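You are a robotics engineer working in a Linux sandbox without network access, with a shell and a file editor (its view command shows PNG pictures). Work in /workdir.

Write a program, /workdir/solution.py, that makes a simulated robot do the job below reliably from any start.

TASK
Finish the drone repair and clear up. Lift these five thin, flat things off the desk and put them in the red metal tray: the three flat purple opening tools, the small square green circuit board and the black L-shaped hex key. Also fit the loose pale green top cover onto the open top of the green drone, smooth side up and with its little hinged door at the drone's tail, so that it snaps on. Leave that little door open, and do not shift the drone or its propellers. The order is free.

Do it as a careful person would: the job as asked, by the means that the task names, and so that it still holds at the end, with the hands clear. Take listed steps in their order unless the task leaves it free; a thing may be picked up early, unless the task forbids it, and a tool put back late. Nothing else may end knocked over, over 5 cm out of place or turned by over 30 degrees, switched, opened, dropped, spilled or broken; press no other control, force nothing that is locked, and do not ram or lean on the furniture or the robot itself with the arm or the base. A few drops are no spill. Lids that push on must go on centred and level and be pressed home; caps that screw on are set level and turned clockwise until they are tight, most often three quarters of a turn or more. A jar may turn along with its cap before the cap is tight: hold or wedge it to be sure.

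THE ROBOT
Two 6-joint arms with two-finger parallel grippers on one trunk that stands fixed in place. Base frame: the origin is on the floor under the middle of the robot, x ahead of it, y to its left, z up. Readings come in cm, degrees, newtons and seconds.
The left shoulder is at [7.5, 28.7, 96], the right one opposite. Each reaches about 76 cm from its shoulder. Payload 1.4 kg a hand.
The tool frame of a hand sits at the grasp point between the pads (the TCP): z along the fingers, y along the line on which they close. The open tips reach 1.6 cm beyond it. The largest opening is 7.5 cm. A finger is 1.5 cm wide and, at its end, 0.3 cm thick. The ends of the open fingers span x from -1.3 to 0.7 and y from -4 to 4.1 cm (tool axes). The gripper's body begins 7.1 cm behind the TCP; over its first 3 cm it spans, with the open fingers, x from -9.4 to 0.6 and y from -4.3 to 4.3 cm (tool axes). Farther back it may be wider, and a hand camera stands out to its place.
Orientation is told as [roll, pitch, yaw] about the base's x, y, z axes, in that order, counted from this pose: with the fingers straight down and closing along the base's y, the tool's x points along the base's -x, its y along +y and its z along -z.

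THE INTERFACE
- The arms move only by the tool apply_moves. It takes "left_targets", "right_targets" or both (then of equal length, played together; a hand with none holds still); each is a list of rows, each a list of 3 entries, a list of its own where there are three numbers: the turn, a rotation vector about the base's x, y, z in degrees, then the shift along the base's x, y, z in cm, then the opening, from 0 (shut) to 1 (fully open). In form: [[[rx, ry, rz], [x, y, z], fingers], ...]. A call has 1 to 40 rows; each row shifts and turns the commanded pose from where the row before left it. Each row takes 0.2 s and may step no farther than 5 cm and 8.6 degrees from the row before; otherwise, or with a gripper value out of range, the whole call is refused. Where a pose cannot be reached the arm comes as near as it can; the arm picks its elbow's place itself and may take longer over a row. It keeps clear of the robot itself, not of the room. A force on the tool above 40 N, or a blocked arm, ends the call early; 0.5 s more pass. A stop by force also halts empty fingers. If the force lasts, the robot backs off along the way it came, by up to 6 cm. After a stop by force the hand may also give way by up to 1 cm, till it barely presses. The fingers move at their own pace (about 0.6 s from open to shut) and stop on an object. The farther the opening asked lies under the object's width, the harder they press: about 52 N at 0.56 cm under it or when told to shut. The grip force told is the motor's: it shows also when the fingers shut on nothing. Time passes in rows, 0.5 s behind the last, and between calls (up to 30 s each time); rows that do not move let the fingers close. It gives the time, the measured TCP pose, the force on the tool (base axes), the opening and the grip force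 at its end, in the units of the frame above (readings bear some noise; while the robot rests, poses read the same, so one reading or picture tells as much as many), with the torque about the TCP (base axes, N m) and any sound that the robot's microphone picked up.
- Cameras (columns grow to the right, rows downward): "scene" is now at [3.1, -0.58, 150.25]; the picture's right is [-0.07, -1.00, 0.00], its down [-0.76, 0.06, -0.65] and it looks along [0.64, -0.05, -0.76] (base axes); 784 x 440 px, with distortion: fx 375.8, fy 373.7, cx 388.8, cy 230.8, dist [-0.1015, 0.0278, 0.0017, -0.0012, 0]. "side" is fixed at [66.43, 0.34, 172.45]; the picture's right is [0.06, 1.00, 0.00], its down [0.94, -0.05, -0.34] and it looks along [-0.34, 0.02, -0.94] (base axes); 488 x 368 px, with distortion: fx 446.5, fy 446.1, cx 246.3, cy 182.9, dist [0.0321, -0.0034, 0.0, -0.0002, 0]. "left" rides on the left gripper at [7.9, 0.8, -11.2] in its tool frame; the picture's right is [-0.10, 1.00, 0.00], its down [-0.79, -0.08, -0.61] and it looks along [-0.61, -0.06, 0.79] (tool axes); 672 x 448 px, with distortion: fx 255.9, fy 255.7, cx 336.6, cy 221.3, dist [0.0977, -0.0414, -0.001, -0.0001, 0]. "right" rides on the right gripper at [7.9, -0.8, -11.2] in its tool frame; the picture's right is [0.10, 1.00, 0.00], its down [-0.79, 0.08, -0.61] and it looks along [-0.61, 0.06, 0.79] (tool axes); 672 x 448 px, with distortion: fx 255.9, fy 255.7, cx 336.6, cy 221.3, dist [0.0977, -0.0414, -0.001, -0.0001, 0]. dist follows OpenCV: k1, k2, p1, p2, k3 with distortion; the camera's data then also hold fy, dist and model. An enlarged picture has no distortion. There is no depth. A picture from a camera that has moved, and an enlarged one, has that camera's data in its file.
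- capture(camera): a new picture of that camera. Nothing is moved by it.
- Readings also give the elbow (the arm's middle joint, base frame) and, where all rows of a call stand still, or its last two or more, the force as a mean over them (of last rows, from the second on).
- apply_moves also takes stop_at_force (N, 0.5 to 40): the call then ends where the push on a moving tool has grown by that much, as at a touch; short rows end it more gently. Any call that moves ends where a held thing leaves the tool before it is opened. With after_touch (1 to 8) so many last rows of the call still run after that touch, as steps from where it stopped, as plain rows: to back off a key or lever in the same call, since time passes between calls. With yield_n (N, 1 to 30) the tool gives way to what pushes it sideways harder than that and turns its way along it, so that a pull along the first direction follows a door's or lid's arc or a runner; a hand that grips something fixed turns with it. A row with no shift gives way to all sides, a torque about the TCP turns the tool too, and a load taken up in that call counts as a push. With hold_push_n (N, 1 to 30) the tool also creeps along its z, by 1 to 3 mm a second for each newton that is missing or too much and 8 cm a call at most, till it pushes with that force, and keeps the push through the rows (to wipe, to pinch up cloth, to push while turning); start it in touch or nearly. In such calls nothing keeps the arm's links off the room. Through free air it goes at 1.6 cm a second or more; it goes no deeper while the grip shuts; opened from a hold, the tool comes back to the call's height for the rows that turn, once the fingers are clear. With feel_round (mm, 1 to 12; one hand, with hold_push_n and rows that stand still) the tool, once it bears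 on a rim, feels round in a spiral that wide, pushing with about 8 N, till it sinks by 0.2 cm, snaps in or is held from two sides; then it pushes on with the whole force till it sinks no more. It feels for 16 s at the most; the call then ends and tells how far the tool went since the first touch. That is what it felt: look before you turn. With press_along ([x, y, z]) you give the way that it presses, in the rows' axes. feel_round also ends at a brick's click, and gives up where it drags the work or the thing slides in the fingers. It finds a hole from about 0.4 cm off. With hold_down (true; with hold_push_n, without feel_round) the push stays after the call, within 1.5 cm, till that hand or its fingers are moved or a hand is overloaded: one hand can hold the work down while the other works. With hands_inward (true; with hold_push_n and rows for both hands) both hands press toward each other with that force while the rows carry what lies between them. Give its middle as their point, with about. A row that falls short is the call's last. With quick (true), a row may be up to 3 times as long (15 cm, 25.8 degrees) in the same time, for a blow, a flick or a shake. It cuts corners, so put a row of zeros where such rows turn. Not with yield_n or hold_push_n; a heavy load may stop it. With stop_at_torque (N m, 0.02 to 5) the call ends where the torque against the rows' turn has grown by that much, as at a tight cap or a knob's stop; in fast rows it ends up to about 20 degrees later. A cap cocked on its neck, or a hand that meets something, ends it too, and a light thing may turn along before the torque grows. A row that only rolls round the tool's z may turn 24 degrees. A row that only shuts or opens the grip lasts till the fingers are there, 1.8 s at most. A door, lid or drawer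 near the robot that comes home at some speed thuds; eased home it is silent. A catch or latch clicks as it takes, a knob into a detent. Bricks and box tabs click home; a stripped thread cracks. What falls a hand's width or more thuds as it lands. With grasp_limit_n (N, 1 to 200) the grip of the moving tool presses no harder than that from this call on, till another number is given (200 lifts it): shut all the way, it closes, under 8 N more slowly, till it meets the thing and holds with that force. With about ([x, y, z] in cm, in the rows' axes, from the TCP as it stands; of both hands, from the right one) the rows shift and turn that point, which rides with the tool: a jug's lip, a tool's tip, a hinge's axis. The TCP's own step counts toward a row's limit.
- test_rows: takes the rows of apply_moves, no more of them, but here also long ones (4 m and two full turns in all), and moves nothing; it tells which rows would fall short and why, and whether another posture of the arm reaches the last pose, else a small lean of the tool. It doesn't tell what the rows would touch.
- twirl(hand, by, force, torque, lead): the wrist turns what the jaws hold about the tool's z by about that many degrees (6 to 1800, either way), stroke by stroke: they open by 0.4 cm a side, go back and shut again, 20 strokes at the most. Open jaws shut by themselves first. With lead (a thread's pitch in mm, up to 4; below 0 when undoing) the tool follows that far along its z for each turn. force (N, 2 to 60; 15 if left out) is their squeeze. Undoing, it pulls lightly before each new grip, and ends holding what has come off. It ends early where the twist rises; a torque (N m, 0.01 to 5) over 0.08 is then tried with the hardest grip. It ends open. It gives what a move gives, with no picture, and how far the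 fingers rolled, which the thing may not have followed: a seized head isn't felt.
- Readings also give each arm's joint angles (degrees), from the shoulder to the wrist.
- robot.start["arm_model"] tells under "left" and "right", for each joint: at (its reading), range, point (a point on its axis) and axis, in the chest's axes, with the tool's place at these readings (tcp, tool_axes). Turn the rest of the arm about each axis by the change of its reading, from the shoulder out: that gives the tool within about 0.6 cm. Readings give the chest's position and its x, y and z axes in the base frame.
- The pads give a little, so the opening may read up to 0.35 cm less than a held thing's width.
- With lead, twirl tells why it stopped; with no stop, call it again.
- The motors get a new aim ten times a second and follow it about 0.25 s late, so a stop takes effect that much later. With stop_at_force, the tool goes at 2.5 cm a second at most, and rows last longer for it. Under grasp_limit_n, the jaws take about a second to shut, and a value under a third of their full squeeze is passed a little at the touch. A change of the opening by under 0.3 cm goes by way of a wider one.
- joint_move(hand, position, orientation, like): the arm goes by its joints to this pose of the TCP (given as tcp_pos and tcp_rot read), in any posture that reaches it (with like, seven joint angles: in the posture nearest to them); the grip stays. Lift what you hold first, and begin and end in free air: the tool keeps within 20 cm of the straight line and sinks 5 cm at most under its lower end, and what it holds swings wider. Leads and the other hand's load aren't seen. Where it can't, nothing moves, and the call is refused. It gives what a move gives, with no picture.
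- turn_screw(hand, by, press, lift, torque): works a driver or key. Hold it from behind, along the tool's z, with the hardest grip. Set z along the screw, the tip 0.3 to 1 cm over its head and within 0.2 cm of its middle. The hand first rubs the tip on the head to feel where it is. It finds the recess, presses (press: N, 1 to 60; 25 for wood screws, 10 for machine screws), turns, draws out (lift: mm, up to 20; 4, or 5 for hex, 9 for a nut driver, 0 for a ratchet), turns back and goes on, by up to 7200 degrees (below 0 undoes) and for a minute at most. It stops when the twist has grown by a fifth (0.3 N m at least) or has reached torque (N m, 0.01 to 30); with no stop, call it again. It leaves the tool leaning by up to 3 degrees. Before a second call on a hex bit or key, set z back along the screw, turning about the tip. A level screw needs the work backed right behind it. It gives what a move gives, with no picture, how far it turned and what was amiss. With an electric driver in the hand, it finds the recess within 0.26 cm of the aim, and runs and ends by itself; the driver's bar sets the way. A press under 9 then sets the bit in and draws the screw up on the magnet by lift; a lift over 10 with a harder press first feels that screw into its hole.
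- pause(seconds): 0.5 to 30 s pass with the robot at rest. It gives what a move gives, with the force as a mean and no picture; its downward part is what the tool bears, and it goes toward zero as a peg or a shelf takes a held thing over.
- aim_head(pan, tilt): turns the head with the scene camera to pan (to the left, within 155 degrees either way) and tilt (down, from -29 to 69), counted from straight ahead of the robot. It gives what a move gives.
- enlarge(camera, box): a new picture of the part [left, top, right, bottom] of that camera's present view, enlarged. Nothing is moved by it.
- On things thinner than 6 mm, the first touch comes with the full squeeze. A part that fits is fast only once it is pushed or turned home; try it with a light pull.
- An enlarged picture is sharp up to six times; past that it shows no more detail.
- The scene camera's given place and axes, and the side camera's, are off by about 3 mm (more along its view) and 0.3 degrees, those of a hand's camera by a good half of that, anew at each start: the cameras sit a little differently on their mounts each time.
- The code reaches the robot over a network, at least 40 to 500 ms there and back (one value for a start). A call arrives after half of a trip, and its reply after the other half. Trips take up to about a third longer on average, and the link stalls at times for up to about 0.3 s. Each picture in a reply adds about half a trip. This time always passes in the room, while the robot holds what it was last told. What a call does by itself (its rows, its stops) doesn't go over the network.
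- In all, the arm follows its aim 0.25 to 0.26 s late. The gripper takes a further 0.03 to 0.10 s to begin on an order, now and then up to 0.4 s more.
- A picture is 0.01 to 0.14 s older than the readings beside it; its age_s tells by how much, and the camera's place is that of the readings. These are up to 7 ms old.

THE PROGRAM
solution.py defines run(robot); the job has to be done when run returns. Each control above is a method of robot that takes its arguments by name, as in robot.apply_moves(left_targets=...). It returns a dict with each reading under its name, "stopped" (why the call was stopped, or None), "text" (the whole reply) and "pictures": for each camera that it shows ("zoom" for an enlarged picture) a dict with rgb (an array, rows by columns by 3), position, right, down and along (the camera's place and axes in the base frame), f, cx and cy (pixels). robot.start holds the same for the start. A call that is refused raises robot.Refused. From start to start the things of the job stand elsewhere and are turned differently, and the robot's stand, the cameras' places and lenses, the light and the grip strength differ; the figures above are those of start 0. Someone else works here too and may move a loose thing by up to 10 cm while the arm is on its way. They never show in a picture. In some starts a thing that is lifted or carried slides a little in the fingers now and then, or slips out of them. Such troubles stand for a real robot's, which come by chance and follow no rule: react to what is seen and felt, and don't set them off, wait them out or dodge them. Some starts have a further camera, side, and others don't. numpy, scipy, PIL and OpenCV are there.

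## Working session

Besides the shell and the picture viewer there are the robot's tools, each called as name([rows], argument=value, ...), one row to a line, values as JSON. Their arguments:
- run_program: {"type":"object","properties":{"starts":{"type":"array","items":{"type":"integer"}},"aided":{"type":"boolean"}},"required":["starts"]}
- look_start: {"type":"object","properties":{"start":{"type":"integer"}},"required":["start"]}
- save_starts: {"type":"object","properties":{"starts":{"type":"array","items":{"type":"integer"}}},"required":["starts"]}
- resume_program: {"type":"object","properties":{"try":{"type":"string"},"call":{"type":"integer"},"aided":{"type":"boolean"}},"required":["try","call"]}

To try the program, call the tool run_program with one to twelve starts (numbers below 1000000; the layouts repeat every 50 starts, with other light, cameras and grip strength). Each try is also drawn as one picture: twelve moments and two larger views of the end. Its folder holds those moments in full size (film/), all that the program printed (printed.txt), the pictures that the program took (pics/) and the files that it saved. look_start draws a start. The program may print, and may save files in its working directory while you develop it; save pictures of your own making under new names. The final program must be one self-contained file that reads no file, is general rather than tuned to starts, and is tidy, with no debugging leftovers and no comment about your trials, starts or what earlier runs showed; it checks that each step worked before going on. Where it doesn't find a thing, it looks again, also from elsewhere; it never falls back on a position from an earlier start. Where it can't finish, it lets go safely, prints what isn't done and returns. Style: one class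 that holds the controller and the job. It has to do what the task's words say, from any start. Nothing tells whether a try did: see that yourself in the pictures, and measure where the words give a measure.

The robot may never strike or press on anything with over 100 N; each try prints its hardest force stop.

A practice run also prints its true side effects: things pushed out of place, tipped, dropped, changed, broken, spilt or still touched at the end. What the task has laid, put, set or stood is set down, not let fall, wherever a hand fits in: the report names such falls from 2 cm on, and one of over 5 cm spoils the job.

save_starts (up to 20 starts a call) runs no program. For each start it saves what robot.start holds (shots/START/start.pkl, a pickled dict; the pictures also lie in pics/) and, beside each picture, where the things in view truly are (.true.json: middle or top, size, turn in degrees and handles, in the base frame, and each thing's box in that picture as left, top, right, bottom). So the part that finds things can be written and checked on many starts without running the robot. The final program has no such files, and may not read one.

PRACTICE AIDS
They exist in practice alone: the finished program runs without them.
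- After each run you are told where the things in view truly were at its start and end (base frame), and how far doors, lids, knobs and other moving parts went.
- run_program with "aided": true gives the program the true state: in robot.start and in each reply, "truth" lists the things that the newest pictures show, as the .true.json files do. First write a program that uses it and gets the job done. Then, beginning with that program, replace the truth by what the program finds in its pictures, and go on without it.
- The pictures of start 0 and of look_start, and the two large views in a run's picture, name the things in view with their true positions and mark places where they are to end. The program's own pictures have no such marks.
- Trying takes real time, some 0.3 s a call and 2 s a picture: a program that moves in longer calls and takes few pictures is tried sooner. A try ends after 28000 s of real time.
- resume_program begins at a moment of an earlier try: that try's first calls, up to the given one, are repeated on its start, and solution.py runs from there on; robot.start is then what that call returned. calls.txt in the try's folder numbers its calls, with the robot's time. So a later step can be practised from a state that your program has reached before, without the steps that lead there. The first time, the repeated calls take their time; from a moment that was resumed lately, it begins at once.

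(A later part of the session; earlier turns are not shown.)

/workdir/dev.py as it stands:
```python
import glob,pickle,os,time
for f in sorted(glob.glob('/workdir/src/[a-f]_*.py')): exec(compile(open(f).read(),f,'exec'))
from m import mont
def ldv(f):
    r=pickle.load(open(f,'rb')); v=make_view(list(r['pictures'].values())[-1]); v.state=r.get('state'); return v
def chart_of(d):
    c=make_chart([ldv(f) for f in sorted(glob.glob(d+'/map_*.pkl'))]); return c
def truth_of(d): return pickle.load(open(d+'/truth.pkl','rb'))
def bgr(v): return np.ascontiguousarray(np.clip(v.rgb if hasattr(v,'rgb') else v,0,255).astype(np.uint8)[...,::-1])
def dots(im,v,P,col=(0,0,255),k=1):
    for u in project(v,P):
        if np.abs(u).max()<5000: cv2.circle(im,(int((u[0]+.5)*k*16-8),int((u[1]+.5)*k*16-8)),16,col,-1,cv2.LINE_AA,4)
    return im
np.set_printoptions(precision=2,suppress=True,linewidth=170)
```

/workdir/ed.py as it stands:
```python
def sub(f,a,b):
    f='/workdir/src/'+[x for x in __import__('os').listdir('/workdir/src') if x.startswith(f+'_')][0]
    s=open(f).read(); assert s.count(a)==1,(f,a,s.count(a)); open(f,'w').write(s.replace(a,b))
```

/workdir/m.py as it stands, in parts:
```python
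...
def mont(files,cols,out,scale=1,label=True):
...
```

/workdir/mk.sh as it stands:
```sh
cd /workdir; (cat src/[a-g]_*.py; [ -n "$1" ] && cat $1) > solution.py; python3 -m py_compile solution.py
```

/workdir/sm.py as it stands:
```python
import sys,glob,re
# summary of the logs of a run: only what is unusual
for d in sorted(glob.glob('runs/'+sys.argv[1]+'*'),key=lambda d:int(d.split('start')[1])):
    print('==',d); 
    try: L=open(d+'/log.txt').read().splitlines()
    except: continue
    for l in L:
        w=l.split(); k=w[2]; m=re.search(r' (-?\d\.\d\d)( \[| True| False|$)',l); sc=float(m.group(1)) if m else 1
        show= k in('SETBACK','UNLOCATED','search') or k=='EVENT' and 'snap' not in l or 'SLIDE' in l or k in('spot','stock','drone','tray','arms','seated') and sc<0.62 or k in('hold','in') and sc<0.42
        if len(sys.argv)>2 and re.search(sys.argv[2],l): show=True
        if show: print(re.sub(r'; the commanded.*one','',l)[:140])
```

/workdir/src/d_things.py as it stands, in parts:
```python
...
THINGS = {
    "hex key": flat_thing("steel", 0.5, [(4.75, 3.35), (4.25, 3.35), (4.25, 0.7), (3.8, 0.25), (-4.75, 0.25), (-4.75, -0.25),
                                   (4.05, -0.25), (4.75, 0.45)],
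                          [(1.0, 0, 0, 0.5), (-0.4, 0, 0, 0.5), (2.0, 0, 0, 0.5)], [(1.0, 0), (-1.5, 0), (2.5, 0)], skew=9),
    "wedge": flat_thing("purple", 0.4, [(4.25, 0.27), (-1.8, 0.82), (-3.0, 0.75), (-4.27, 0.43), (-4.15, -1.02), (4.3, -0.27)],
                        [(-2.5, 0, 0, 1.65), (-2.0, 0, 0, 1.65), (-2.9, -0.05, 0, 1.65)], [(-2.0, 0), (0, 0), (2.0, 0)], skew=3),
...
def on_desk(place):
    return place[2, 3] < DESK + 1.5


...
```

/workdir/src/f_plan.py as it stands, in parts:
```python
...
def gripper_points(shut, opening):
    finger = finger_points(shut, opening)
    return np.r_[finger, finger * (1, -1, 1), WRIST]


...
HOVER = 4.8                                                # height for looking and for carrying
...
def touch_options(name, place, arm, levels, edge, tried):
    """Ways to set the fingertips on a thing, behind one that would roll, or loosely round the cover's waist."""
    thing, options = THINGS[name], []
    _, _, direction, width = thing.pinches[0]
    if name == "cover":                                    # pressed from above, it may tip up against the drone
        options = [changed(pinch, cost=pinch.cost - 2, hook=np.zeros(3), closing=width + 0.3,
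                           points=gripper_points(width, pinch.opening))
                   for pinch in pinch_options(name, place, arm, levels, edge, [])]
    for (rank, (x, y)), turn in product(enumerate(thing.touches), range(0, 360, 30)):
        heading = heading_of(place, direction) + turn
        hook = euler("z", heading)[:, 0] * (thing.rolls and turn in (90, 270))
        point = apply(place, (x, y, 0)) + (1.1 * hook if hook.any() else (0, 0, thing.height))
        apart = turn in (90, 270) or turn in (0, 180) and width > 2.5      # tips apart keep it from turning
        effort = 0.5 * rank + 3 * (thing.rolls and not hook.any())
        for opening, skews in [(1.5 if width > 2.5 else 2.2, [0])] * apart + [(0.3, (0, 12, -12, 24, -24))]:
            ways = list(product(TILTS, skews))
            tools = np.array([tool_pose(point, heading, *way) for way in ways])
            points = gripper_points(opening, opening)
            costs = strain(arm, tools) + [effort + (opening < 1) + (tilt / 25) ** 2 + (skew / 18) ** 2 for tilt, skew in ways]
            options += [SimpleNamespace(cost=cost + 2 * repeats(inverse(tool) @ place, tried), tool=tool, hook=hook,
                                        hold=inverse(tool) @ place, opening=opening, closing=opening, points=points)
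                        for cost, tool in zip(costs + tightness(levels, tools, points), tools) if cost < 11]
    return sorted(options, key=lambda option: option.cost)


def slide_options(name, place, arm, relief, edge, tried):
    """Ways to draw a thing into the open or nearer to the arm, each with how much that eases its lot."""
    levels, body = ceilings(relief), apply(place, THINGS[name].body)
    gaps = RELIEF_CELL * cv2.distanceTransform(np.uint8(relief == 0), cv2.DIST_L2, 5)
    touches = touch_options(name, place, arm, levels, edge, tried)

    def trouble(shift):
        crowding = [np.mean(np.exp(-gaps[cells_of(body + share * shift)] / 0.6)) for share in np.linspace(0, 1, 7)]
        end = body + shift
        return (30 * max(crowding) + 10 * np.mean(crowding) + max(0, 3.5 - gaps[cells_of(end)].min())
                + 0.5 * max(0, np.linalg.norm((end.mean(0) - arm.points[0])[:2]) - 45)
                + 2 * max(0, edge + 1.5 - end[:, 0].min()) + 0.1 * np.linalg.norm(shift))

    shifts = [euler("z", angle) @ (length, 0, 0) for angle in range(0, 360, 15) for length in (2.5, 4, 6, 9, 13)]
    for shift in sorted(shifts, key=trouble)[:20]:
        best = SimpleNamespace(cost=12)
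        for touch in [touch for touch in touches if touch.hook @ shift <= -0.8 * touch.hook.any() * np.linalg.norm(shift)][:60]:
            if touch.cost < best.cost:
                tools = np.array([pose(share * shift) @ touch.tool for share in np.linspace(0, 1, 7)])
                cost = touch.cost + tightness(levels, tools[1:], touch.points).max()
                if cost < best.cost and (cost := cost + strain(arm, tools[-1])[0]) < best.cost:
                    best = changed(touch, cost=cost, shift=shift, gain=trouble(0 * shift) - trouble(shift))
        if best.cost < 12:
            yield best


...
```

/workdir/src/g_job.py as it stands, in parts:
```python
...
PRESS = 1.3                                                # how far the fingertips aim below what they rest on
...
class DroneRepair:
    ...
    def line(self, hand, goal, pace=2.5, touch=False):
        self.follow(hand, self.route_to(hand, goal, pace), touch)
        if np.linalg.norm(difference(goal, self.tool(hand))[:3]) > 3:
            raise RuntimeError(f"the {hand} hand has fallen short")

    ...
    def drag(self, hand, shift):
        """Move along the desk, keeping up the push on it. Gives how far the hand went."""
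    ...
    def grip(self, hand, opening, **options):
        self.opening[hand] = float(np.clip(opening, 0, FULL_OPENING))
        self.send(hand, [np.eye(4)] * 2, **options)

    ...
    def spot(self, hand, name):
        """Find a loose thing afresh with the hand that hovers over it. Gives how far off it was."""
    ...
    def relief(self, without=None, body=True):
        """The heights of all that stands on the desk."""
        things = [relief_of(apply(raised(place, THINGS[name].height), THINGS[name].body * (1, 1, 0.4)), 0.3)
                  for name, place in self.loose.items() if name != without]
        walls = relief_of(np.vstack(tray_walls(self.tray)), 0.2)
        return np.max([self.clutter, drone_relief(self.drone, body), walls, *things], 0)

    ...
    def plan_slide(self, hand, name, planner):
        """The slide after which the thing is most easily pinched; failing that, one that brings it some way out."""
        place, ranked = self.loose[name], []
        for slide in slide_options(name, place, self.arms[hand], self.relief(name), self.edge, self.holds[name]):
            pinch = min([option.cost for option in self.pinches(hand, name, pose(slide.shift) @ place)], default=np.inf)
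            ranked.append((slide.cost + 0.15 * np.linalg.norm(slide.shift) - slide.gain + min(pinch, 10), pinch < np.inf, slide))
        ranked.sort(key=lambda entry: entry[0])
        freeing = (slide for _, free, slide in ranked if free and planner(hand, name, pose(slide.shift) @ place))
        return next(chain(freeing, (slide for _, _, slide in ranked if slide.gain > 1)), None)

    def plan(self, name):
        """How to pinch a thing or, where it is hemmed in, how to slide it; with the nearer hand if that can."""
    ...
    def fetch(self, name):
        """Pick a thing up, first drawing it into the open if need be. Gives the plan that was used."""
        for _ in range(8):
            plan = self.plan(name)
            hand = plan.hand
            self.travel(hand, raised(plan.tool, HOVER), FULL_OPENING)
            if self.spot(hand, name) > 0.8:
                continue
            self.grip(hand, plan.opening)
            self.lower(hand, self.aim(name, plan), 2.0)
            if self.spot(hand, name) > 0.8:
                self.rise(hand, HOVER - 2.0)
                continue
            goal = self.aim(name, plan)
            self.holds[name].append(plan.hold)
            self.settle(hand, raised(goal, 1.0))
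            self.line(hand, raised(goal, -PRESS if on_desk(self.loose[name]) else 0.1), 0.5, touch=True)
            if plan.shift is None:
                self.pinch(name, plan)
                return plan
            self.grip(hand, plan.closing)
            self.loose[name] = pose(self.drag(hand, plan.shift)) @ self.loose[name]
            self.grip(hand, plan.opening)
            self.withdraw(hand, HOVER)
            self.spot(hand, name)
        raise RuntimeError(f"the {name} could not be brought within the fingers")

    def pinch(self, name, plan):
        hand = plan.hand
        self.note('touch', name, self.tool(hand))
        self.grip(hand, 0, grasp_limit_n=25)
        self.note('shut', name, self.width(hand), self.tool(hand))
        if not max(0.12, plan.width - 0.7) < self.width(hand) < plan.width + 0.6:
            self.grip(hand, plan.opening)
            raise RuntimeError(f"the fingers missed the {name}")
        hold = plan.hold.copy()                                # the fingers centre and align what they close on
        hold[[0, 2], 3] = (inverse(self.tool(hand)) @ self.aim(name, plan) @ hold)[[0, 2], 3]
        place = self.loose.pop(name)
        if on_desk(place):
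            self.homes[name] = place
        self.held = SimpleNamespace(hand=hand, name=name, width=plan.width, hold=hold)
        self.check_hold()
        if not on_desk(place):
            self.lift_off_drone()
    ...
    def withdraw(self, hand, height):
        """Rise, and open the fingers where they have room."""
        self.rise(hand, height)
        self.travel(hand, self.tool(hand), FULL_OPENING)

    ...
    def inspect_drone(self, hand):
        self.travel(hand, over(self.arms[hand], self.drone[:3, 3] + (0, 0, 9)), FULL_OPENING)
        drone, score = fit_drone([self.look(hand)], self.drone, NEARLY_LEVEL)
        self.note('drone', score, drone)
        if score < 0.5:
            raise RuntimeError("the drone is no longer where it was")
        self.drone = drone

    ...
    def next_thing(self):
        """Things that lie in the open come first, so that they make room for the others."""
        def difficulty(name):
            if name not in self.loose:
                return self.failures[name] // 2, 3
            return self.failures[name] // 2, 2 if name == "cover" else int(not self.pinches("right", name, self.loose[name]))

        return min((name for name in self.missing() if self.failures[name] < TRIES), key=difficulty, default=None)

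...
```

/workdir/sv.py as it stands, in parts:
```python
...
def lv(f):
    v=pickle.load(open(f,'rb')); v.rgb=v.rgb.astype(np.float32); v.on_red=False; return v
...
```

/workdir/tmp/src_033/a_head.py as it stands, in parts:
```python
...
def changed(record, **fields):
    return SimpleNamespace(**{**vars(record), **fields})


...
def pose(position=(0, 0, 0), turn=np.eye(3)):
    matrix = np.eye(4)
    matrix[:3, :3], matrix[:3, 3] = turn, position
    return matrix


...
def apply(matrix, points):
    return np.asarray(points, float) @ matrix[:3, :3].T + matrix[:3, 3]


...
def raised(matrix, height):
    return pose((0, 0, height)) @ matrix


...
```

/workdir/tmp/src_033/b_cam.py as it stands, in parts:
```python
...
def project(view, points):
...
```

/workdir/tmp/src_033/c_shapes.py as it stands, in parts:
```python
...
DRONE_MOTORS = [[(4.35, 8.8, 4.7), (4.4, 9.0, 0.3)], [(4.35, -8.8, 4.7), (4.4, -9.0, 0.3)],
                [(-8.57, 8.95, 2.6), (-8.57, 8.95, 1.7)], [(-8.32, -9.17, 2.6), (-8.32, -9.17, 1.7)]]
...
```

```bash
cd /workdir && cp -r src tmp/src_036 && python3 - <<'E'
from ed import sub
sub('f','''def slide_options(name, place, arm, relief, edge, tried):
    """Ways to draw a thing into the open or nearer to the arm, each with how much that eases its lot."""
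''','''def slide_headings(name, place, drone):
    """Any way, unless a rear motor rests on the cover: a pull across the diagonal would swing the drone round."""
    feet = apply(drone, np.array(DRONE_MOTORS)[:, 1])
    for foot, far_leg in zip(feet[2:], feet[1::-1]):
        if name == "cover" and np.linalg.norm((apply(place, THINGS[name].body) - foot)[:, :2], axis=1).min() < 0.7:
            return np.degrees(np.arctan2(*(foot - far_leg)[1::-1])) + np.array([-8, 0, 8])
    return range(0, 360, 15)


def slide_options(name, place, arm, relief, edge, tried, headings):
    """Ways to draw a thing into the open or nearer to the arm, each with how much that eases its lot."""
''')
sub('f','''for angle in range(0, 360, 15) for length in (2.5, 4, 6, 9, 13)]''','''for angle in headings for length in (2.5, 4, 6, 9, 13)]''')
sub('f','''        options = [changed(pinch, cost=pinch.cost - 2, hook=np.zeros(3), closing=width + 0.3,
                           points=gripper_points(width, pinch.opening))''','''        options = [changed(pinch, cost=pinch.cost - 2, hook=np.zeros(3), cage=width + 0.3,
                           points=gripper_points(width, pinch.opening))''')
sub('f','''opening=opening, closing=opening, points=points)''','''opening=opening, cage=None, points=points)''')
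sub('g','''        for slide in slide_options(name, place, self.arms[hand], self.relief(name), self.edge, self.holds[name]):
''','''        for slide in slide_options(name, place, self.arms[hand], self.relief(name), self.edge, self.holds[name],
                                   slide_headings(name, place, self.drone)):
''')
sub('g','''            self.line(hand, raised(goal, -PRESS if on_desk(self.loose[name]) else 0.1), 0.5, touch=True)
            if plan.shift is None:
                self.pinch(name, plan)
                return plan
            self.grip(hand, plan.closing)
            self.loose[name] = pose(self.drag(hand, plan.shift)) @ self.loose[name]
            self.grip(hand, plan.opening)
            self.withdraw(hand, HOVER)
            self.spot(hand, name)
        raise RuntimeError(f"the {name} could not be brought within the fingers")

    def pinch(self, name, plan):
        hand = plan.hand
''','''            if plan.shift is None:
                self.pinch(name, plan, goal)
                return plan
            self.slide(name, plan, goal)
        raise RuntimeError(f"the {name} could not be brought within the fingers")

    def slide(self, name, plan, goal):
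        hand, shift = plan.hand, plan.shift
        if plan.cage:                                          # barely on the desk, whose friction would twist the hand
            self.line(hand, raised(goal, -0.2), 0.5, touch=True)
            self.grip(hand, plan.cage)
            self.line(hand, pose(shift) @ raised(goal, -0.2), 0.5, touch=True)
            self.grip(hand, plan.opening)
        else:
            self.line(hand, raised(goal, -PRESS), 0.5, touch=True)
            shift = self.drag(hand, shift)
        self.loose[name] = pose(shift) @ self.loose[name]
        self.withdraw(hand, HOVER)
        self.spot(hand, name)
        if name == "cover":
            self.inspect_drone(hand)

    def pinch(self, name, plan, goal):
        hand = plan.hand
        self.line(hand, raised(goal, -PRESS if on_desk(self.loose[name]) else 0.1), 0.5, touch=True)
''')
sub('g','''        """Things that lie in the open come first, so that they make room for the others."""
        def difficulty(name):
            if name not in self.loose:
                return self.failures[name] // 2, 3
''','''        """A thing that has slipped is sought at once. Next come those in the open, to make room for the others."""
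        def difficulty(name):
            if name not in self.loose:
                return self.failures[name] // 2, -1 if self.holds[name] else 3
''')
E
grep -n "closing" src/*.py; grep -n "slide_options" *.py | grep -v solution; cat t43.py
```

```text
# offline planner over layouts: t43.py [cover|all] N...
import sys,time,os; os.environ['OMP_NUM_THREADS']=os.environ['OPENBLAS_NUM_THREADS']='1'
exec(open('/workdir/solution.py').read())
L=pickle.load(open('tmp/layouts.pkl','rb'))
def setup(i):
    st=pickle.load(open(f'/workdir/shots/{i}/start.pkl','rb'))
    s=X(SimpleNamespace(start=st)); s.note=s.get_bearings=lambda *a: None
    vars(s).update(L[i]); s.loose=dict(s.loose); return s
if __name__=='__main__':
  for i in [int(a) for a in sys.argv[2:]] or range(40):
    s=setup(i); t=time.time()
    if sys.argv[1]=='cover':
        s.loose={'cover':s.loose['cover']}
    s.failures.update({n:9 for n in THINGS if n not in s.loose or sys.argv[1]=='flat' and n=='cover'})
    while name:=s.next_thing():
        s.failures[name]=9
        try:
            p=s.plan(name); n=0
            while p.shift is not None and n<3:
                print(i,'  ',name,p.hand,fmt(p)); n+=1
                s.holds[name].append(p.hold); s.loose[name]=pose(p.shift)@s.loose[name]; p=s.plan(name)
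            if p.shift is None and name!='cover': s.stowed[name]=inverse(s.tray)@p.end@p.hold
            if n or name=='cover' or p.total>8 or p.hand=='left': print(i,name,p.hand,fmt(p), 'cpu %.0f'%(time.time()-t))
        except RuntimeError as e: print(i,'XXXX',e)
        s.loose.pop(name)
```

```bash
cd /workdir && sh mk.sh xdbg.py && python3 t43.py cover 20 17 24 27 34 35 36 37 38 | cut -c1-150
```

```text
20    cover left SLIDE 53.14 32.07 75.16 h92 t20 s0 by [3.85 8.14 0.  ]
20 cover left 56.99 40.21 75.16 h92 t20 s0 op7.2 cost 6.9/10.9 -> 45.99 16.44 78.42 h1 t18 s1 cpu 8
17    cover left SLIDE 47.79 26.14 75.00 h92 t-0 s0 by [3.81 4.63 0.  ]
17 cover left 51.59 31.03 75.22 h-88 t30 s-0 op7.2 cost 2.4/6.4 -> 39.77 9.88 78.48 h-83 t32 s-2 cpu 5
24    cover left SLIDE 47.85 26.99 75.00 h-86 t-0 s0 by [-1.04  3.86  0.  ]
24 cover left 46.83 30.47 75.22 h-86 t30 s0 op7.2 cost 2.4/4.6 -> 48.08 8.08 78.50 h22 t32 s-1 cpu 4
27 cover left 52.23 26.33 75.06 h93 t10 s0 op7.2 cost 1.1/6.0 -> 51.74 7.44 78.31 h-118 t8 s1 cpu 0
34    cover left SLIDE 47.44 36.79 76.30 h93 t-0 s0 by [5.33 2.76 0.  ]
34 cover left 52.78 39.25 75.00 h93 t-0 s0 op7.2 cost 1.0/3.2 -> 37.68 25.63 78.27 h89 t-2 s1 cpu 6
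35    cover left SLIDE 47.89 26.34 75.00 h94 t-0 s0 by [4.29 4.19 0.  ]
35 cover left 52.18 30.54 75.00 h94 t-0 s0 op7.2 cost 2.0/4.2 -> 39.37 10.94 78.28 h90 t-2 s1 cpu 5
36 cover left 42.16 36.51 75.00 h93 t-0 s0 op7.2 cost 1.0/3.2 -> 41.68 13.88 78.27 h8 t-2 s1 cpu 0
37 cover left 42.66 31.85 75.23 h-88 t30 s0 op7.2 cost 2.4/4.6 -> 39.31 12.72 78.49 h-14 t32 s-1 cpu 0
38 cover left 42.15 36.77 75.22 h-87 t30 s0 op7.2 cost 2.4/4.6 -> 36.96 16.86 78.49 h-79 t32 s-1 cpu 0
```

run_program(starts=[20,34,35,36,37,38])

```text
start 20: the program ran to its end; ended at 542 s after 259 calls; force stops 0; side effects: none; picture: runs/038_start20/film.png
truly, at the start (base frame, cm): hex key middle [43.6, -26.7, 75.2], turned 79.0 degrees; red battery tray top [56.4, -0.6, 75.2], turned 78.0 degrees; wide opening wedge middle [51.0, -15.6, 75.2], turned -28.0 degrees; pry tool middle [59.7, -17.8, 75.2], turned -106.0 degrees; steel case opener middle [61.8, -25.9, 75.2], turned 134.0 degrees; spare motor board middle [42.5, -35.8, 75.1], turned 103.0 degrees; camera drone middle [44.7, 16.6, 77.0], turned 89.0 degrees; front left motor middle [40.6, 7.6, 79.5], turned to -0.0 degrees (shut 0.0, open 360.0); front left first propeller blade middle [41.9, 9.4, 80.0], turned to 0.0 degrees (shut 0.0, open 360.0); front left second propeller blade middle [42.0, 10.3, 80.2], turned to 0.0 degrees (shut 0.0, open 360.0); front left drone arm middle [41.1, 8.9, 78.1], turned to 0.0 degrees (shut 0.0, open 100.0); drone camera middle [38.3, 16.2, 77.1], turned to 0.0 degrees (shut 0.0, open -85.0); front right first propeller blade middle [37.7, 24.6, 80.1], turned to -0.0 degrees (shut 0.0, open 360.0); front right motor middle [40.2, 25.2, 79.5], turned to 0.0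 degrees (shut 0.0, open 360.0); front right drone arm middle [40.8, 23.8, 78.1], turned to 0.0 degrees (shut 0.0, open 100.0); front right second propeller blade middle [39.6, 28.3, 80.1], turned to -0.0 degrees (shut 0.0, open 360.0)
truly, at the end (base frame, cm): hex key middle [55.9, -0.7, 75.4], turned -165.0 degrees; red battery tray top [56.4, -0.6, 75.2], turned 78.0 degrees; wide opening wedge middle [57.2, -0.8, 75.3], turned -80.0 degrees; pry tool middle [56.5, -2.8, 75.4], turned -86.0 degrees; steel case opener middle [58.3, 0.7, 75.8], turned 98.0 degrees; spare motor board middle [54.6, -0.5, 76.0], turned 93.0 degrees; camera drone middle [44.8, 16.8, 77.0], turned 90.0 degrees; front right second propeller blade middle [39.6, 28.4, 80.1], turned to -0.5 degrees (shut 0.0, open 360.0); front right first propeller blade middle [37.7, 24.7, 80.1], turned to -0.0 degrees (shut 0.0, open 360.0); screw of the front right second propeller blade middle [39.6, 25.8, 80.2], turned 86.0 degrees; screw of the front right first propeller blade middle [40.2, 25.1, 80.2], turned 86.0 degrees; front right motor middle [40.2, 25.3, 79.5], turned to -0.0 degrees (shut 0.0, open 360.0); front right drone arm middle [40.7, 23.9, 78.1], turned to 0.0 degrees (shut 0.0, open 100.0); drone camera middle [38.3, 16.2, 77.1], turned to 0.1 degrees (shut 0.0, open -85.0); rear right first propeller blade middle [50.1, 26.1, 78.0], turned to 0.0 degrees (shut 0.0, open 360.0); rear right second propeller blade middle [53.0, 29.4, 78.0], turned to -0.4 degrees (shut 0.0, open 360.0)
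truly, parts that move: front left motor turns from 0 (shut) to 360 (open) degrees: -0 at the start, -0 to -0 on the way, -0 at the end; front left first propeller blade turns from 0 (shut) to 360 (open) degrees: 0 at the start, -0.3 to 0 on the way, -0.3 at the end; front left second propeller blade turns from 0 (shut) to 360 (open) degrees: 0 at the start, -0.3 to 0 on the way, -0.3 at the end; front left drone arm turns from 0 (shut) to 100 (open) degrees: 0 at the start, 0 to 0 on the way, 0 at the end; drone camera turns from 0 (shut) to -85 (open) degrees: 0 at the start, 0 to 0.1 on the way, 0.1 at the end; front right first propeller blade turns from 0 (shut) to 360 (open) degrees: -0 at the start, -0 to -0 on the way, -0 at the end; front right motor turns from 0 (shut) to 360 (open) degrees: 0 at the start, 0 to 0 on the way, -0 at the end; front right drone arm turns from 0 (shut) to 100 (open) degrees: 0 at the start, 0 to 0 on the way, 0 at the end
Done: the five things are in the tray and the cover is on the drone.
snapped True t 542.0 cpu 135

start 34: the program ran to its end; ended at 561 s after 272 calls; force stops 0; side effects: none; picture: runs/038_start34/film.png
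truly, at the start (base frame, cm): hex key middle [38.3, -8.5, 75.2], turned -140.0 degrees; red battery tray top [48.6, 4.0, 75.2], turned -93.0 degrees; wide opening wedge middle [51.4, -7.5, 75.2], turned -82.0 degrees; pry tool middle [53.5, -15.3, 75.2], turned 108.0 degrees; steel case opener middle [47.9, -22.1, 75.2], turned 72.0 degrees; spare motor board middle [38.4, -34.4, 75.1], turned 91.0 degrees; camera drone middle [37.3, 25.3, 77.0], turned 177.0 degrees; front right first propeller blade middle [29.0, 18.6, 80.1], turned to 0.1 degrees (shut 0.0, open 360.0); front right second propeller blade middle [25.4, 20.6, 80.1], turned to -0.2 degrees (shut 0.0, open 360.0); front right motor middle [28.5, 21.1, 79.5], turned to 0.0 degrees (shut 0.0, open 360.0); front right drone arm middle [29.9, 21.6, 78.1], turned to 0.0 degrees (shut 0.0, open 100.0); drone camera middle [37.5, 18.8, 77.1], turned to 0.0 degrees (shut 0.0, open -85.0); front left second propeller blade middle [43.4, 22.3, 80.3], turned to -0.2 degrees (shut 0.0, open 360.0); front left first propeller blade middle [44.4, 22.2, 80.0], turned to -0.1 degrees (shut 0.0, open 360.0); front left motor middle [46.1, 20.8, 79.6], turned to 0.0 degrees (shut 0.0, open 360.0); front left drone arm middle [44.8, 21.4, 78.2], turned to 0.0 degrees (shut 0.0, open 100.0)
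truly, at the end (base frame, cm): hex key middle [48.6, 4.1, 75.4], turned -156.0 degrees; red battery tray top [48.6, 4.0, 75.2], turned -93.0 degrees; wide opening wedge middle [49.6, 3.0, 75.4], turned -65.0 degrees; pry tool middle [49.6, 4.5, 75.4], turned 112.0 degrees; steel case opener middle [46.8, 6.8, 75.3], turned 113.0 degrees; spare motor board middle [48.7, 3.6, 75.7], turned 174.0 degrees; camera drone middle [37.5, 25.3, 77.0], turned 175.0 degrees; rear right second propeller blade middle [25.6, 34.5, 78.0], turned to 0.1 degrees (shut 0.0, open 360.0); rear right motor middle [28.9, 34.1, 77.4], turned to -0.0 degrees (shut 0.0, open 360.0); rear right first propeller blade middle [28.6, 31.4, 78.0], turned to -0.4 degrees (shut 0.0, open 360.0); rear right drone arm middle [30.9, 32.7, 76.5], turned to 0.0 degrees (shut 0.0, open 100.0); battery door middle [38.0, 31.5, 79.5], turned to 0.1 degrees (shut 75.0, open 0.0); front right second propeller blade middle [25.5, 21.1, 80.1], turned to -0.5 degrees (shut 0.0, open 360.0); screw of the front right first propeller blade middle [28.8, 21.4, 80.2], turned 172.0 degrees; screw of the front right second propeller blade middle [28.1, 20.8, 80.2], turned 172.0 degrees; front right motor middle [28.6, 21.4, 79.5], turned to 0.0 degrees (shut 0.0, open 360.0)
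truly, parts that move: front right first propeller blade turns from 0 (shut) to 360 (open) degrees: 0.1 at the start, 0.1 to 0.1 on the way, 0.1 at the end; front right second propeller blade turns from 0 (shut) to 360 (open) degrees: -0.2 at the start, -0.5 to -0.2 on the way, -0.5 at the end; front right motor turns from 0 (shut) to 360 (open) degrees: 0 at the start, 0 to 0 on the way, 0 at the end; front right drone arm turns from 0 (shut) to 100 (open) degrees: 0 at the start, 0 to 0 on the way, 0 at the end; drone camera turns from 0 (shut) to -85 (open) degrees: 0 at the start, 0 to 0 on the way, 0 at the end; front left second propeller blade turns from 0 (shut) to 360 (open) degrees: -0.2 at the start, -0.9 to -0.2 on the way, -0.9 at the end; front left first propeller blade turns from 0 (shut) to 360 (open) degrees: -0.1 at the start, -0.5 to -0.1 on the way, -0.5 at the end; front left motor turns from 0 (shut) to 360 (open) degrees: 0 at the start, 0 to 0 on the way, -0 at the end
Setback: the right arm stopped in row 1 (right hand): the held thing left the tool; the commanded pose is now the measured one
Setback: the right arm stopped in row 6 (right hand): the held thing left the tool; the commanded pose is now the measured one
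Done: the five things are in the tray and the cover is on the drone.
snapped True t 560.5 cpu 173

start 35: the program ran to its end; ended at 439 s after 234 calls; force stops 0; side effects: none; picture: runs/038_start35/film.png
truly, at the start (base frame, cm): hex key middle [39.8, -30.5, 75.2], turned -101.0 degrees; red battery tray top [41.8, -6.8, 75.2], turned 56.0 degrees; wide opening wedge middle [43.7, -16.0, 75.2], turned 90.0 degrees; pry tool middle [47.5, -18.7, 75.2], turned -80.0 degrees; steel case opener middle [46.4, -25.4, 75.2], turned -137.0 degrees; spare motor board middle [51.9, -34.9, 75.1], turned -168.0 degrees; camera drone middle [39.0, 10.6, 77.0], turned 178.0 degrees; front right second propeller blade middle [27.3, 5.7, 80.1], turned to 0.2 degrees (shut 0.0, open 360.0); front right first propeller blade middle [30.9, 3.7, 80.1], turned to -0.0 degrees (shut 0.0, open 360.0); front right motor middle [30.4, 6.3, 79.5], turned to 0.0 degrees (shut 0.0, open 360.0); front right drone arm middle [31.8, 6.8, 78.1], turned to 0.0 degrees (shut 0.0, open 100.0); rear right first propeller blade middle [29.9, 16.2, 78.0], turned to 0.0 degrees (shut 0.0, open 360.0); rear right second propeller blade middle [26.7, 19.2, 78.0], turned to 0.0 degrees (shut 0.0, open 360.0); drone camera middle [39.4, 4.1, 77.1], turned to 0.0 degrees (shut 0.0, open -85.0); rear right motor middle [30.0, 18.9, 77.4], turned to 0.0 degrees (shut 0.0, open 360.0); rear right drone arm middle [32.1, 17.7, 76.5], turned to 0.0 degrees (shut 0.0, open 100.0)
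truly, at the end (base frame, cm): hex key middle [40.7, -7.8, 75.4], turned 121.0 degrees; red battery tray top [41.8, -6.8, 75.2], turned 56.0 degrees; wide opening wedge middle [40.9, -8.6, 75.4], turned -143.0 degrees; pry tool middle [43.1, -6.0, 75.4], turned -156.0 degrees; steel case opener middle [40.7, -7.0, 75.8], turned -94.0 degrees; spare motor board middle [42.4, -7.4, 76.1], turned 158.0 degrees; camera drone middle [39.2, 10.6, 77.0], turned 178.0 degrees; rear right second propeller blade middle [26.8, 19.2, 78.0], turned to 0.0 degrees (shut 0.0, open 360.0); rear right first propeller blade middle [30.0, 16.2, 78.0], turned to 0.0 degrees (shut 0.0, open 360.0); rear right drone arm middle [32.2, 17.7, 76.5], turned to 0.0 degrees (shut 0.0, open 100.0); battery door middle [39.4, 16.8, 79.5], turned to 0.1 degrees (shut 75.0, open 0.0); chipped propeller blade middle [45.5, 20.4, 78.1], turned to 0.1 degrees (shut 0.0, open 360.0); rear left first propeller blade middle [45.7, 18.5, 78.0], turned to 0.1 degrees (shut 0.0, open 360.0); screw of the chipped propeller blade middle [47.9, 19.4, 78.2], turned 175.0 degrees; rear left motor middle [48.3, 19.2, 77.4], turned to 0.0 degrees (shut 0.0, open 360.0); rear left drone arm middle [46.3, 18.0, 76.5], turned to 0.0 degrees (shut 0.0, open 100.0)
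truly, parts that move: front right second propeller blade turns from 0 (shut) to 360 (open) degrees: 0.2 at the start, 0.2 to 0.2 on the way, 0.2 at the end; front right first propeller blade turns from 0 (shut) to 360 (open) degrees: -0 at the start, -0 to -0 on the way, -0 at the end; front right motor turns from 0 (shut) to 360 (open) degrees: 0 at the start, 0 to 0 on the way, 0 at the end; front right drone arm turns from 0 (shut) to 100 (open) degrees: 0 at the start, 0 to 0 on the way, 0 at the end; rear right first propeller blade turns from 0 (shut) to 360 (open) degrees: 0 at the start, 0 to 0 on the way, 0 at the end; rear right second propeller blade turns from 0 (shut) to 360 (open) degrees: 0 at the start, 0 to 0 on the way, 0 at the end; drone camera turns from 0 (shut) to -85 (open) degrees: 0 at the start, 0 to 0 on the way, 0 at the end; rear right motor turns from 0 (shut) to 360 (open) degrees: 0 at the start, 0 to 0 on the way, 0 at the end
Done: the five things are in the tray and the cover is on the drone.
snapped True t 439.3 cpu 124

start 36: the program ran to its end; ended at 729 s after 414 calls; force stops 0; side effects: none; picture: runs/038_start36/film.png
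truly, at the start (base frame, cm): hex key middle [33.1, -23.9, 75.2], turned -108.0 degrees; red battery tray top [47.5, -1.0, 75.2], turned -92.0 degrees; wide opening wedge middle [32.8, -0.7, 75.2], turned 36.0 degrees; pry tool middle [49.8, -12.2, 75.2], turned -48.0 degrees; steel case opener middle [44.8, -32.1, 75.2], turned 120.0 degrees; spare motor board middle [34.6, -39.8, 75.1], turned 69.0 degrees; camera drone middle [41.3, 14.2, 77.0], turned 96.0 degrees; front left second propeller blade middle [39.3, 7.6, 80.2], turned to 0.0 degrees (shut 0.0, open 360.0); front left motor middle [38.2, 4.7, 79.5], turned to -0.0 degrees (shut 0.0, open 360.0); front left first propeller blade middle [39.3, 6.7, 80.0], turned to 0.0 degrees (shut 0.0, open 360.0); drone camera middle [35.0, 13.0, 77.1], turned to 0.0 degrees (shut 0.0, open -85.0); front left drone arm middle [38.6, 6.1, 78.1], turned to 0.0 degrees (shut 0.0, open 100.0); front right first propeller blade middle [33.4, 21.4, 80.1], turned to -0.0 degrees (shut 0.0, open 360.0); front right motor middle [35.9, 22.2, 79.5], turned to 0.0 degrees (shut 0.0, open 360.0); front right drone arm middle [36.6, 20.9, 78.1], turned to 0.0 degrees (shut 0.0, open 100.0); front right second propeller blade middle [34.9, 25.2, 80.1], turned to -0.0 degrees (shut 0.0, open 360.0)
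truly, at the end (base frame, cm): hex key middle [47.4, -0.2, 75.4], turned -37.0 degrees; red battery tray top [47.5, -1.0, 75.2], turned -92.0 degrees; wide opening wedge middle [47.2, -0.6, 75.8], turned -34.0 degrees; pry tool middle [49.1, -0.2, 75.7], turned -40.0 degrees; steel case opener middle [46.1, 1.3, 75.6], turned 134.0 degrees; spare motor board middle [48.2, -0.9, 76.1], turned -110.0 degrees; camera drone middle [41.3, 14.3, 77.0], turned 95.0 degrees; front right second propeller blade middle [35.1, 25.4, 80.1], turned to 0.2 degrees (shut 0.0, open 360.0); screw of the front right second propeller blade middle [35.3, 22.8, 80.2], turned 91.0 degrees; front right first propeller blade middle [33.6, 21.5, 80.1], turned to 1.0 degrees (shut 0.0, open 360.0); screw of the front right first propeller blade middle [36.0, 22.1, 80.2], turned 91.0 degrees; front right motor middle [36.0, 22.4, 79.5], turned to 0.0 degrees (shut 0.0, open 360.0); front right drone arm middle [36.7, 21.0, 78.1], turned to 0.1 degrees (shut 0.0, open 100.0); rear right second propeller blade middle [48.4, 27.5, 78.0], turned to 0.3 degrees (shut 0.0, open 360.0); rear right first propeller blade middle [45.9, 24.0, 78.0], turned to 0.6 degrees (shut 0.0, open 360.0); screw of the rear right second propeller blade middle [48.1, 24.8, 78.1], turned 91.0 degrees
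truly, parts that move: front left second propeller blade turns from 0 (shut) to 360 (open) degrees: 0 at the start, -0.9 to 0 on the way, -0.9 at the end; front left motor turns from 0 (shut) to 360 (open) degrees: -0 at the start, -0 to -0 on the way, 0 at the end; front left first propeller blade turns from 0 (shut) to 360 (open) degrees: 0 at the start, -0.8 to 0 on the way, -0.8 at the end; drone camera turns from 0 (shut) to -85 (open) degrees: 0 at the start, 0 to 0.3 on the way, 0.3 at the end; front left drone arm turns from 0 (shut) to 100 (open) degrees: 0 at the start, 0 to 0.1 on the way, 0 at the end; front right first propeller blade turns from 0 (shut) to 360 (open) degrees: -0 at the start, -0 to 1 on the way, 1 at the end; front right motor turns from 0 (shut) to 360 (open) degrees: 0 at the start, 0 to 0 on the way, 0 at the end; front right drone arm turns from 0 (shut) to 100 (open) degrees: 0 at the start, 0 to 0.1 on the way, 0.1 at the end
Setback: the cover has not snapped on
Done: the five things are in the tray and the cover is on the drone.
snapped True t 728.6 cpu 176

start 37: the program ran to its end; ended at 481 s after 218 calls; force stops 0; side effects: none; picture: runs/038_start37/film.png
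truly, at the start (base frame, cm): hex key middle [35.8, -27.8, 75.2], turned 172.0 degrees; red battery tray top [40.4, -2.9, 75.2], turned 116.0 degrees; wide opening wedge middle [38.7, -11.0, 75.2], turned 90.0 degrees; pry tool middle [48.8, -25.6, 75.2], turned 116.0 degrees; steel case opener middle [49.5, -16.3, 75.2], turned -122.0 degrees; spare motor board middle [37.5, -35.4, 75.1], turned -74.0 degrees; camera drone middle [39.8, 12.2, 77.1], turned -107.0 degrees; rear right second propeller blade middle [28.4, 2.4, 78.2], turned to -0.2 degrees (shut 0.0, open 360.0); rear right first propeller blade middle [32.1, 4.8, 78.1], turned to 0.0 degrees (shut 0.0, open 360.0); rear right motor middle [29.5, 5.5, 77.5], turned to 0.0 degrees (shut 0.0, open 360.0); rear right drone arm middle [31.2, 7.2, 76.6], turned to 0.1 degrees (shut 0.0, open 100.0); front right second propeller blade middle [41.6, -0.4, 80.3], turned to -0.3 degrees (shut 0.0, open 360.0); front right motor middle [41.9, 2.7, 79.7], turned to 0.1 degrees (shut 0.0, open 360.0); front right drone arm middle [41.7, 4.2, 78.3], turned to -0.0 degrees (shut 0.0, open 100.0); front right first propeller blade middle [44.4, 2.6, 80.3], turned to 0.0 degrees (shut 0.0, open 360.0); red battery tray middle [40.4, -2.9, 76.7], turned 116.0 degrees
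truly, at the end (base frame, cm): hex key middle [39.1, -3.1, 75.4], turned -30.0 degrees; red battery tray top [40.4, -2.8, 75.2], turned 117.0 degrees; wide opening wedge middle [40.9, -5.1, 76.0], turned -37.0 degrees; pry tool middle [40.7, -2.2, 75.5], turned -162.0 degrees; steel case opener middle [38.3, -5.7, 75.8], turned 173.0 degrees; spare motor board middle [37.7, -3.3, 76.2], turned -69.0 degrees; camera drone middle [39.7, 12.2, 77.1], turned -106.0 degrees; chipped propeller blade middle [31.8, 20.8, 78.0], turned to 0.4 degrees (shut 0.0, open 360.0); rear left first propeller blade middle [33.7, 20.5, 77.9], turned to 0.4 degrees (shut 0.0, open 360.0); rear left drone arm middle [34.4, 21.0, 76.5], turned to 0.0 degrees (shut 0.0, open 100.0); battery door middle [33.7, 14.0, 79.5], turned to 0.1 degrees (shut 75.0, open 0.0); screw of the front left first propeller blade middle [46.3, 20.3, 80.1], turned -110.0 degrees; front left first propeller blade middle [44.4, 18.5, 80.0], turned to 0.0 degrees (shut 0.0, open 360.0); front left second propeller blade middle [44.0, 17.6, 80.2], turned to -0.0 degrees (shut 0.0, open 360.0); front left motor middle [46.1, 19.9, 79.5], turned to 0.1 degrees (shut 0.0, open 360.0); screw of the front left second propeller blade middle [46.3, 19.3, 80.2], turned -110.0 degrees
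truly, parts that move: rear right second propeller blade turns from 0 (shut) to 360 (open) degrees: -0.2 at the start, -0.2 to -0.2 on the way, -0.2 at the end; rear right first propeller blade turns from 0 (shut) to 360 (open) degrees: 0 at the start, 0 to 0.1 on the way, 0.1 at the end; rear right motor turns from 0 (shut) to 360 (open) degrees: 0 at the start, 0 to 0 on the way, 0 at the end; rear right drone arm turns from 0 (shut) to 100 (open) degrees: 0.1 at the start, 0 to 0.1 on the way, -0 at the end; front right second propeller blade turns from 0 (shut) to 360 (open) degrees: -0.3 at the start, -0.3 to -0.3 on the way, -0.3 at the end; front right motor turns from 0 (shut) to 360 (open) degrees: 0.1 at the start, 0.1 to 0.2 on the way, 0.2 at the end; front right drone arm turns from 0 (shut) to 100 (open) degrees: -0 at the start, -0 to 0.1 on the way, 0 at the end; front right first propeller blade turns from 0 (shut) to 360 (open) degrees: 0 at the start, 0 to 0.1 on the way, 0.1 at the end
Done: the five things are in the tray and the cover is on the drone.
snapped True t 481.1 cpu 142

start 38: the program ran to its end; ended at 358 s after 172 calls; force stops 0; side effects: none; picture: runs/038_start38/film.png
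truly, at the start (base frame, cm): hex key middle [37.9, -16.9, 75.2], turned 12.0 degrees; red battery tray top [44.9, -0.4, 75.2], turned -1.0 degrees; wide opening wedge middle [51.8, -5.5, 75.2], turned 175.0 degrees; pry tool middle [34.1, -3.1, 75.2], turned 80.0 degrees; steel case opener middle [46.4, -19.4, 75.2], turned -176.0 degrees; spare motor board middle [49.1, -25.6, 75.1], turned -88.0 degrees; camera drone middle [36.7, 16.2, 77.0], turned -172.0 degrees; front right first propeller blade middle [29.9, 8.1, 80.1], turned to -0.0 degrees (shut 0.0, open 360.0); front right motor middle [28.9, 10.5, 79.5], turned to 0.0 degrees (shut 0.0, open 360.0); front right second propeller blade middle [25.9, 9.5, 80.1], turned to -0.0 degrees (shut 0.0, open 360.0); front right drone arm middle [30.2, 11.2, 78.1], turned to 0.0 degrees (shut 0.0, open 100.0); drone camera middle [38.1, 9.9, 77.1], turned to 0.0 degrees (shut 0.0, open -85.0); front left second propeller blade middle [43.4, 14.5, 80.2], turned to 0.0 degrees (shut 0.0, open 360.0); front left first propeller blade middle [44.3, 14.5, 80.0], turned to 0.0 degrees (shut 0.0, open 360.0); rear right first propeller blade middle [26.8, 20.3, 78.0], turned to 0.0 degrees (shut 0.0, open 360.0); front left motor middle [46.3, 13.5, 79.5], turned to -0.0 degrees (shut 0.0, open 360.0)
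truly, at the end (base frame, cm): hex key middle [46.2, -0.4, 75.4], turned -85.0 degrees; red battery tray top [44.9, -0.4, 75.2], turned -1.0 degrees; wide opening wedge middle [51.8, -5.5, 75.2], turned 175.0 degrees; pry tool middle [42.9, -0.8, 75.4], turned -179.0 degrees; steel case opener middle [46.4, -0.5, 75.3], turned 8.0 degrees; spare motor board middle [43.7, 0.2, 75.8], turned 173.0 degrees; camera drone middle [36.8, 16.4, 77.0], turned -173.0 degrees; rear right second propeller blade middle [23.2, 22.9, 78.0], turned to 0.2 degrees (shut 0.0, open 360.0); rear right first propeller blade middle [26.8, 20.5, 78.0], turned to -0.0 degrees (shut 0.0, open 360.0); rear right drone arm middle [28.8, 22.3, 76.5], turned to 0.0 degrees (shut 0.0, open 100.0); battery door middle [36.0, 22.6, 79.5], turned to 0.1 degrees (shut 75.0, open 0.0); chipped propeller blade middle [41.4, 27.2, 78.1], turned to 0.2 degrees (shut 0.0, open 360.0); rear left first propeller blade middle [41.9, 25.2, 78.0], turned to 0.3 degrees (shut 0.0, open 360.0); screw of the chipped propeller blade middle [44.0, 26.5, 78.2], turned -176.0 degrees; rear left motor middle [44.4, 26.4, 77.4], turned to 0.1 degrees (shut 0.0, open 360.0); screw of the rear left first propeller blade middle [44.8, 25.8, 78.1], turned -176.0 degrees
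truly, parts that move: front right first propeller blade turns from 0 (shut) to 360 (open) degrees: -0 at the start, -0 to -0 on the way, -0 at the end; front right motor turns from 0 (shut) to 360 (open) degrees: 0 at the start, 0 to 0 on the way, -0 at the end; front right second propeller blade turns from 0 (shut) to 360 (open) degrees: -0 at the start, -0 to -0 on the way, -0 at the end; front right drone arm turns from 0 (shut) to 100 (open) degrees: 0 at the start, 0 to 0 on the way, 0 at the end; drone camera turns from 0 (shut) to -85 (open) degrees: 0 at the start, 0 to 0 on the way, 0 at the end; front left second propeller blade turns from 0 (shut) to 360 (open) degrees: 0 at the start, 0 to 0.2 on the way, 0.2 at the end; front left first propeller blade turns from 0 (shut) to 360 (open) degrees: 0 at the start, 0 to 0.3 on the way, 0.2 at the end; rear right first propeller blade turns from 0 (shut) to 360 (open) degrees: 0 at the start, 0 to 0 on the way, -0 at the end
Done: the five things are in the tray and the cover is on the drone.
snapped True t 357.8 cpu 105
```

```bash
cd /workdir; python3 sm.py 038 | cut -c1-130; grep -E "stock|wedge" runs/038_start38/log.txt | cut -c1-130
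```

```text
== runs/038_start20
 346 L38 plan cover left SLIDE 53.14 32.07 75.16 h92 t20 s0 by [3.83 8.15 0.  ]
 394 L42 plan cover left SLIDE 56.85 38.49 75.04 h-95 t-0 s0 by [-7.79  4.5   0.  ]
== runs/038_start34
  67 L04 EVENT None stopped in row 1 (right hand): the held thing left the tool 36.92 -7.91 76.93 h40 t11 s0
  67 L04 SETBACK the right arm stopped in row 1 (right hand): the held thing left the tool
 182 L14 EVENT None stopped in row 6 (right hand): the held thing left the tool 49.23 -8.14 80.25 h4 t10 s-0
 182 L14 SETBACK the right arm stopped in row 6 (right hand): the held thing left the tool
 306 L27 hold pry tool 0.26 [0.11 0.24 -0.02 | -0.3 -0.0 -1.4]
 449 L44 plan cover left SLIDE 47.16 36.42 76.29 h93 t-0 s0 by [5.32 2.78 0.  ]
== runs/038_start35
 245 L28 hold case opener 0.11 [0.27 -0.68 -0.00 | -0.0 -0.0 5.1]
 300 L35 hold board 0.32 [-0.07 -0.04 0.00 | -0.0 -0.0 -1.1]
 325 L38 plan cover left SLIDE 47.84 26.97 75.00 h92 t-0 s0 by [4.3  4.19 0.  ]
== runs/038_start36
  51 L03 spot hex key 0.58 [31.51 -23.20 75.00 | 0.0 0.0 -107.1]
 177 L20 hold pry tool 0.33 [-1.06 -0.27 0.18 | -0.5 -0.0 -2.6]
 185 L21 hold pry tool 0.21 [-0.93 0.17 0.17 | 0.7 -0.0 4.1]
 242 L28 hold case opener 0.38 [-0.04 -0.01 0.00 | -0.0 -0.0 -1.4]
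 293 L34 hold board 0.40 [0.07 0.13 0.00 | -0.0 -0.0 0.6]
 299 L35 hold board 0.35 [0.16 0.16 -0.00 | -0.0 0.0 0.1]
 326 L38 plan cover left SLIDE 42.19 31.52 75.00 h93 t-0 s0 by [-1.55  5.8   0.  ]
 483 L51 seated 0.57 False [-0.06 0.21 -0.47 | -0.5 0.0 0.8]
 511 L51 SETBACK the cover has not snapped on
 529 L52 seated 0.54 False [-0.04 0.21 -0.49 | -0.6 -0.0 0.6]
 583 L54 seated 0.56 False [-0.03 0.16 -0.45 | -0.3 0.0 0.3]
== runs/038_start37
 233 L24 hold pry tool -0.00 [0.00 0.00 0.00 | 0.0 0.0 0.0]
 293 L30 hold case opener 0.32 [0.11 -0.15 -0.00 | -0.0 0.0 -9.3]
 302 L31 hold case opener 0.01 [0.02 -0.00 -0.00 | 0.0 0.0 0.3]
 360 L37 hold board 0.05 [0.26 -0.02 -0.04 | 0.2 -0.0 1.0]
 367 L38 hold board 0.23 [-0.11 -0.19 0.00 | -0.0 -0.0 -2.4]
== runs/038_start38
 229 L27 hold board -0.00 [0.00 0.00 0.00 | 0.0 0.0 0.0]
 236 L28 hold board -0.00 [0.00 0.00 0.00 | 0.0 0.0 0.0]
 331 L40 search wedge 0.42 [51.34 -7.40 75.00 | 0.0 0.0 -103.6]
 338 L41 search wedge 0.03 [48.99 -9.95 75.00 | 180.0 0.0 0.0]
 348 L42 search wedge 0.56 [51.49 -5.80 75.00 | 0.0 0.0 -101.2]
   8 L00 stock tray 0.89 [44.86 -0.76 75.02 | -0.5 0.0 89.4]
   8 L00 stock drone 0.97 [36.58 15.89 75.00 | -0.0 -0.0 -79.4]
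   8 L00 stock case opener 1.01 [46.50 -19.97 75.00 | 0.0 0.0 -87.9]
   8 L00 stock board 0.99 [49.11 -26.15 75.00 | 0.0 0.0 2.4]
   8 L00 stock pry tool 0.96 [33.88 -3.48 75.00 | 0.0 0.0 175.5]
   8 L00 stock cover 0.91 [41.81 34.99 75.00 | -0.0 -0.0 -87.3]
   8 L00 stock hex key 0.80 [38.21 -18.96 75.00 | 0.0 0.0 12.4]
   8 L00 stock wedge 0.64 [33.92 -3.36 75.00 | 180.0 0.0 -6.4]
 331 L40 search wedge 0.42 [51.34 -7.40 75.00 | 0.0 0.0 -103.6]
 331 L40 in tray wedge 0.47 [46.37 -0.74 75.80 | 180.0 0.0 91.4]
 338 L41 search wedge 0.03 [48.99 -9.95 75.00 | 180.0 0.0 0.0]
 338 L41 in tray wedge 0.44 [46.34 -0.21 75.80 | 180.0 0.0 92.4]
 348 L42 search wedge 0.56 [51.49 -5.80 75.00 | 0.0 0.0 -101.2]
 348 L42 in tray wedge 0.52 [46.65 0.13 75.80 | -180.0 0.0 91.7]
```

```bash
cd /workdir && cat sv.py | head -30; python3 - <<'E'
from sv import *
c=lv('runs/038_start38/chart00.v')
p=project(c,[(58,10,75),(38,-14,75)]).astype(int)
a=bgr(c.rgb[p[0,1]:p[1,1],p[0,0]:p[1,0]])
ims=[cv2.resize(a,(672,448))]
for n in (40,41,42):
    ims.append(bgr(255*(lv(f'runs/038_start38/l{n}.v').rgb/255).clip(0,1)**0.8))
mont(ims,2,'tmp/m.png',0.85)
E
```

```text
from dev import *
import sys
def lv(f):
    v=pickle.load(open(f,'rb')); v.rgb=v.rgb.astype(np.float32); v.on_red=False; return v
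if __name__=='__main__':
    ims=[]
    for f in sys.argv[3:]:
        im=bgr(lv(f)); cv2.putText(im,os.path.basename(f),(3,14),0,0.5,(0,255,255)); ims.append(im)
    mont(ims,int(sys.argv[1]),'tmp/m.png',float(sys.argv[2]))
```

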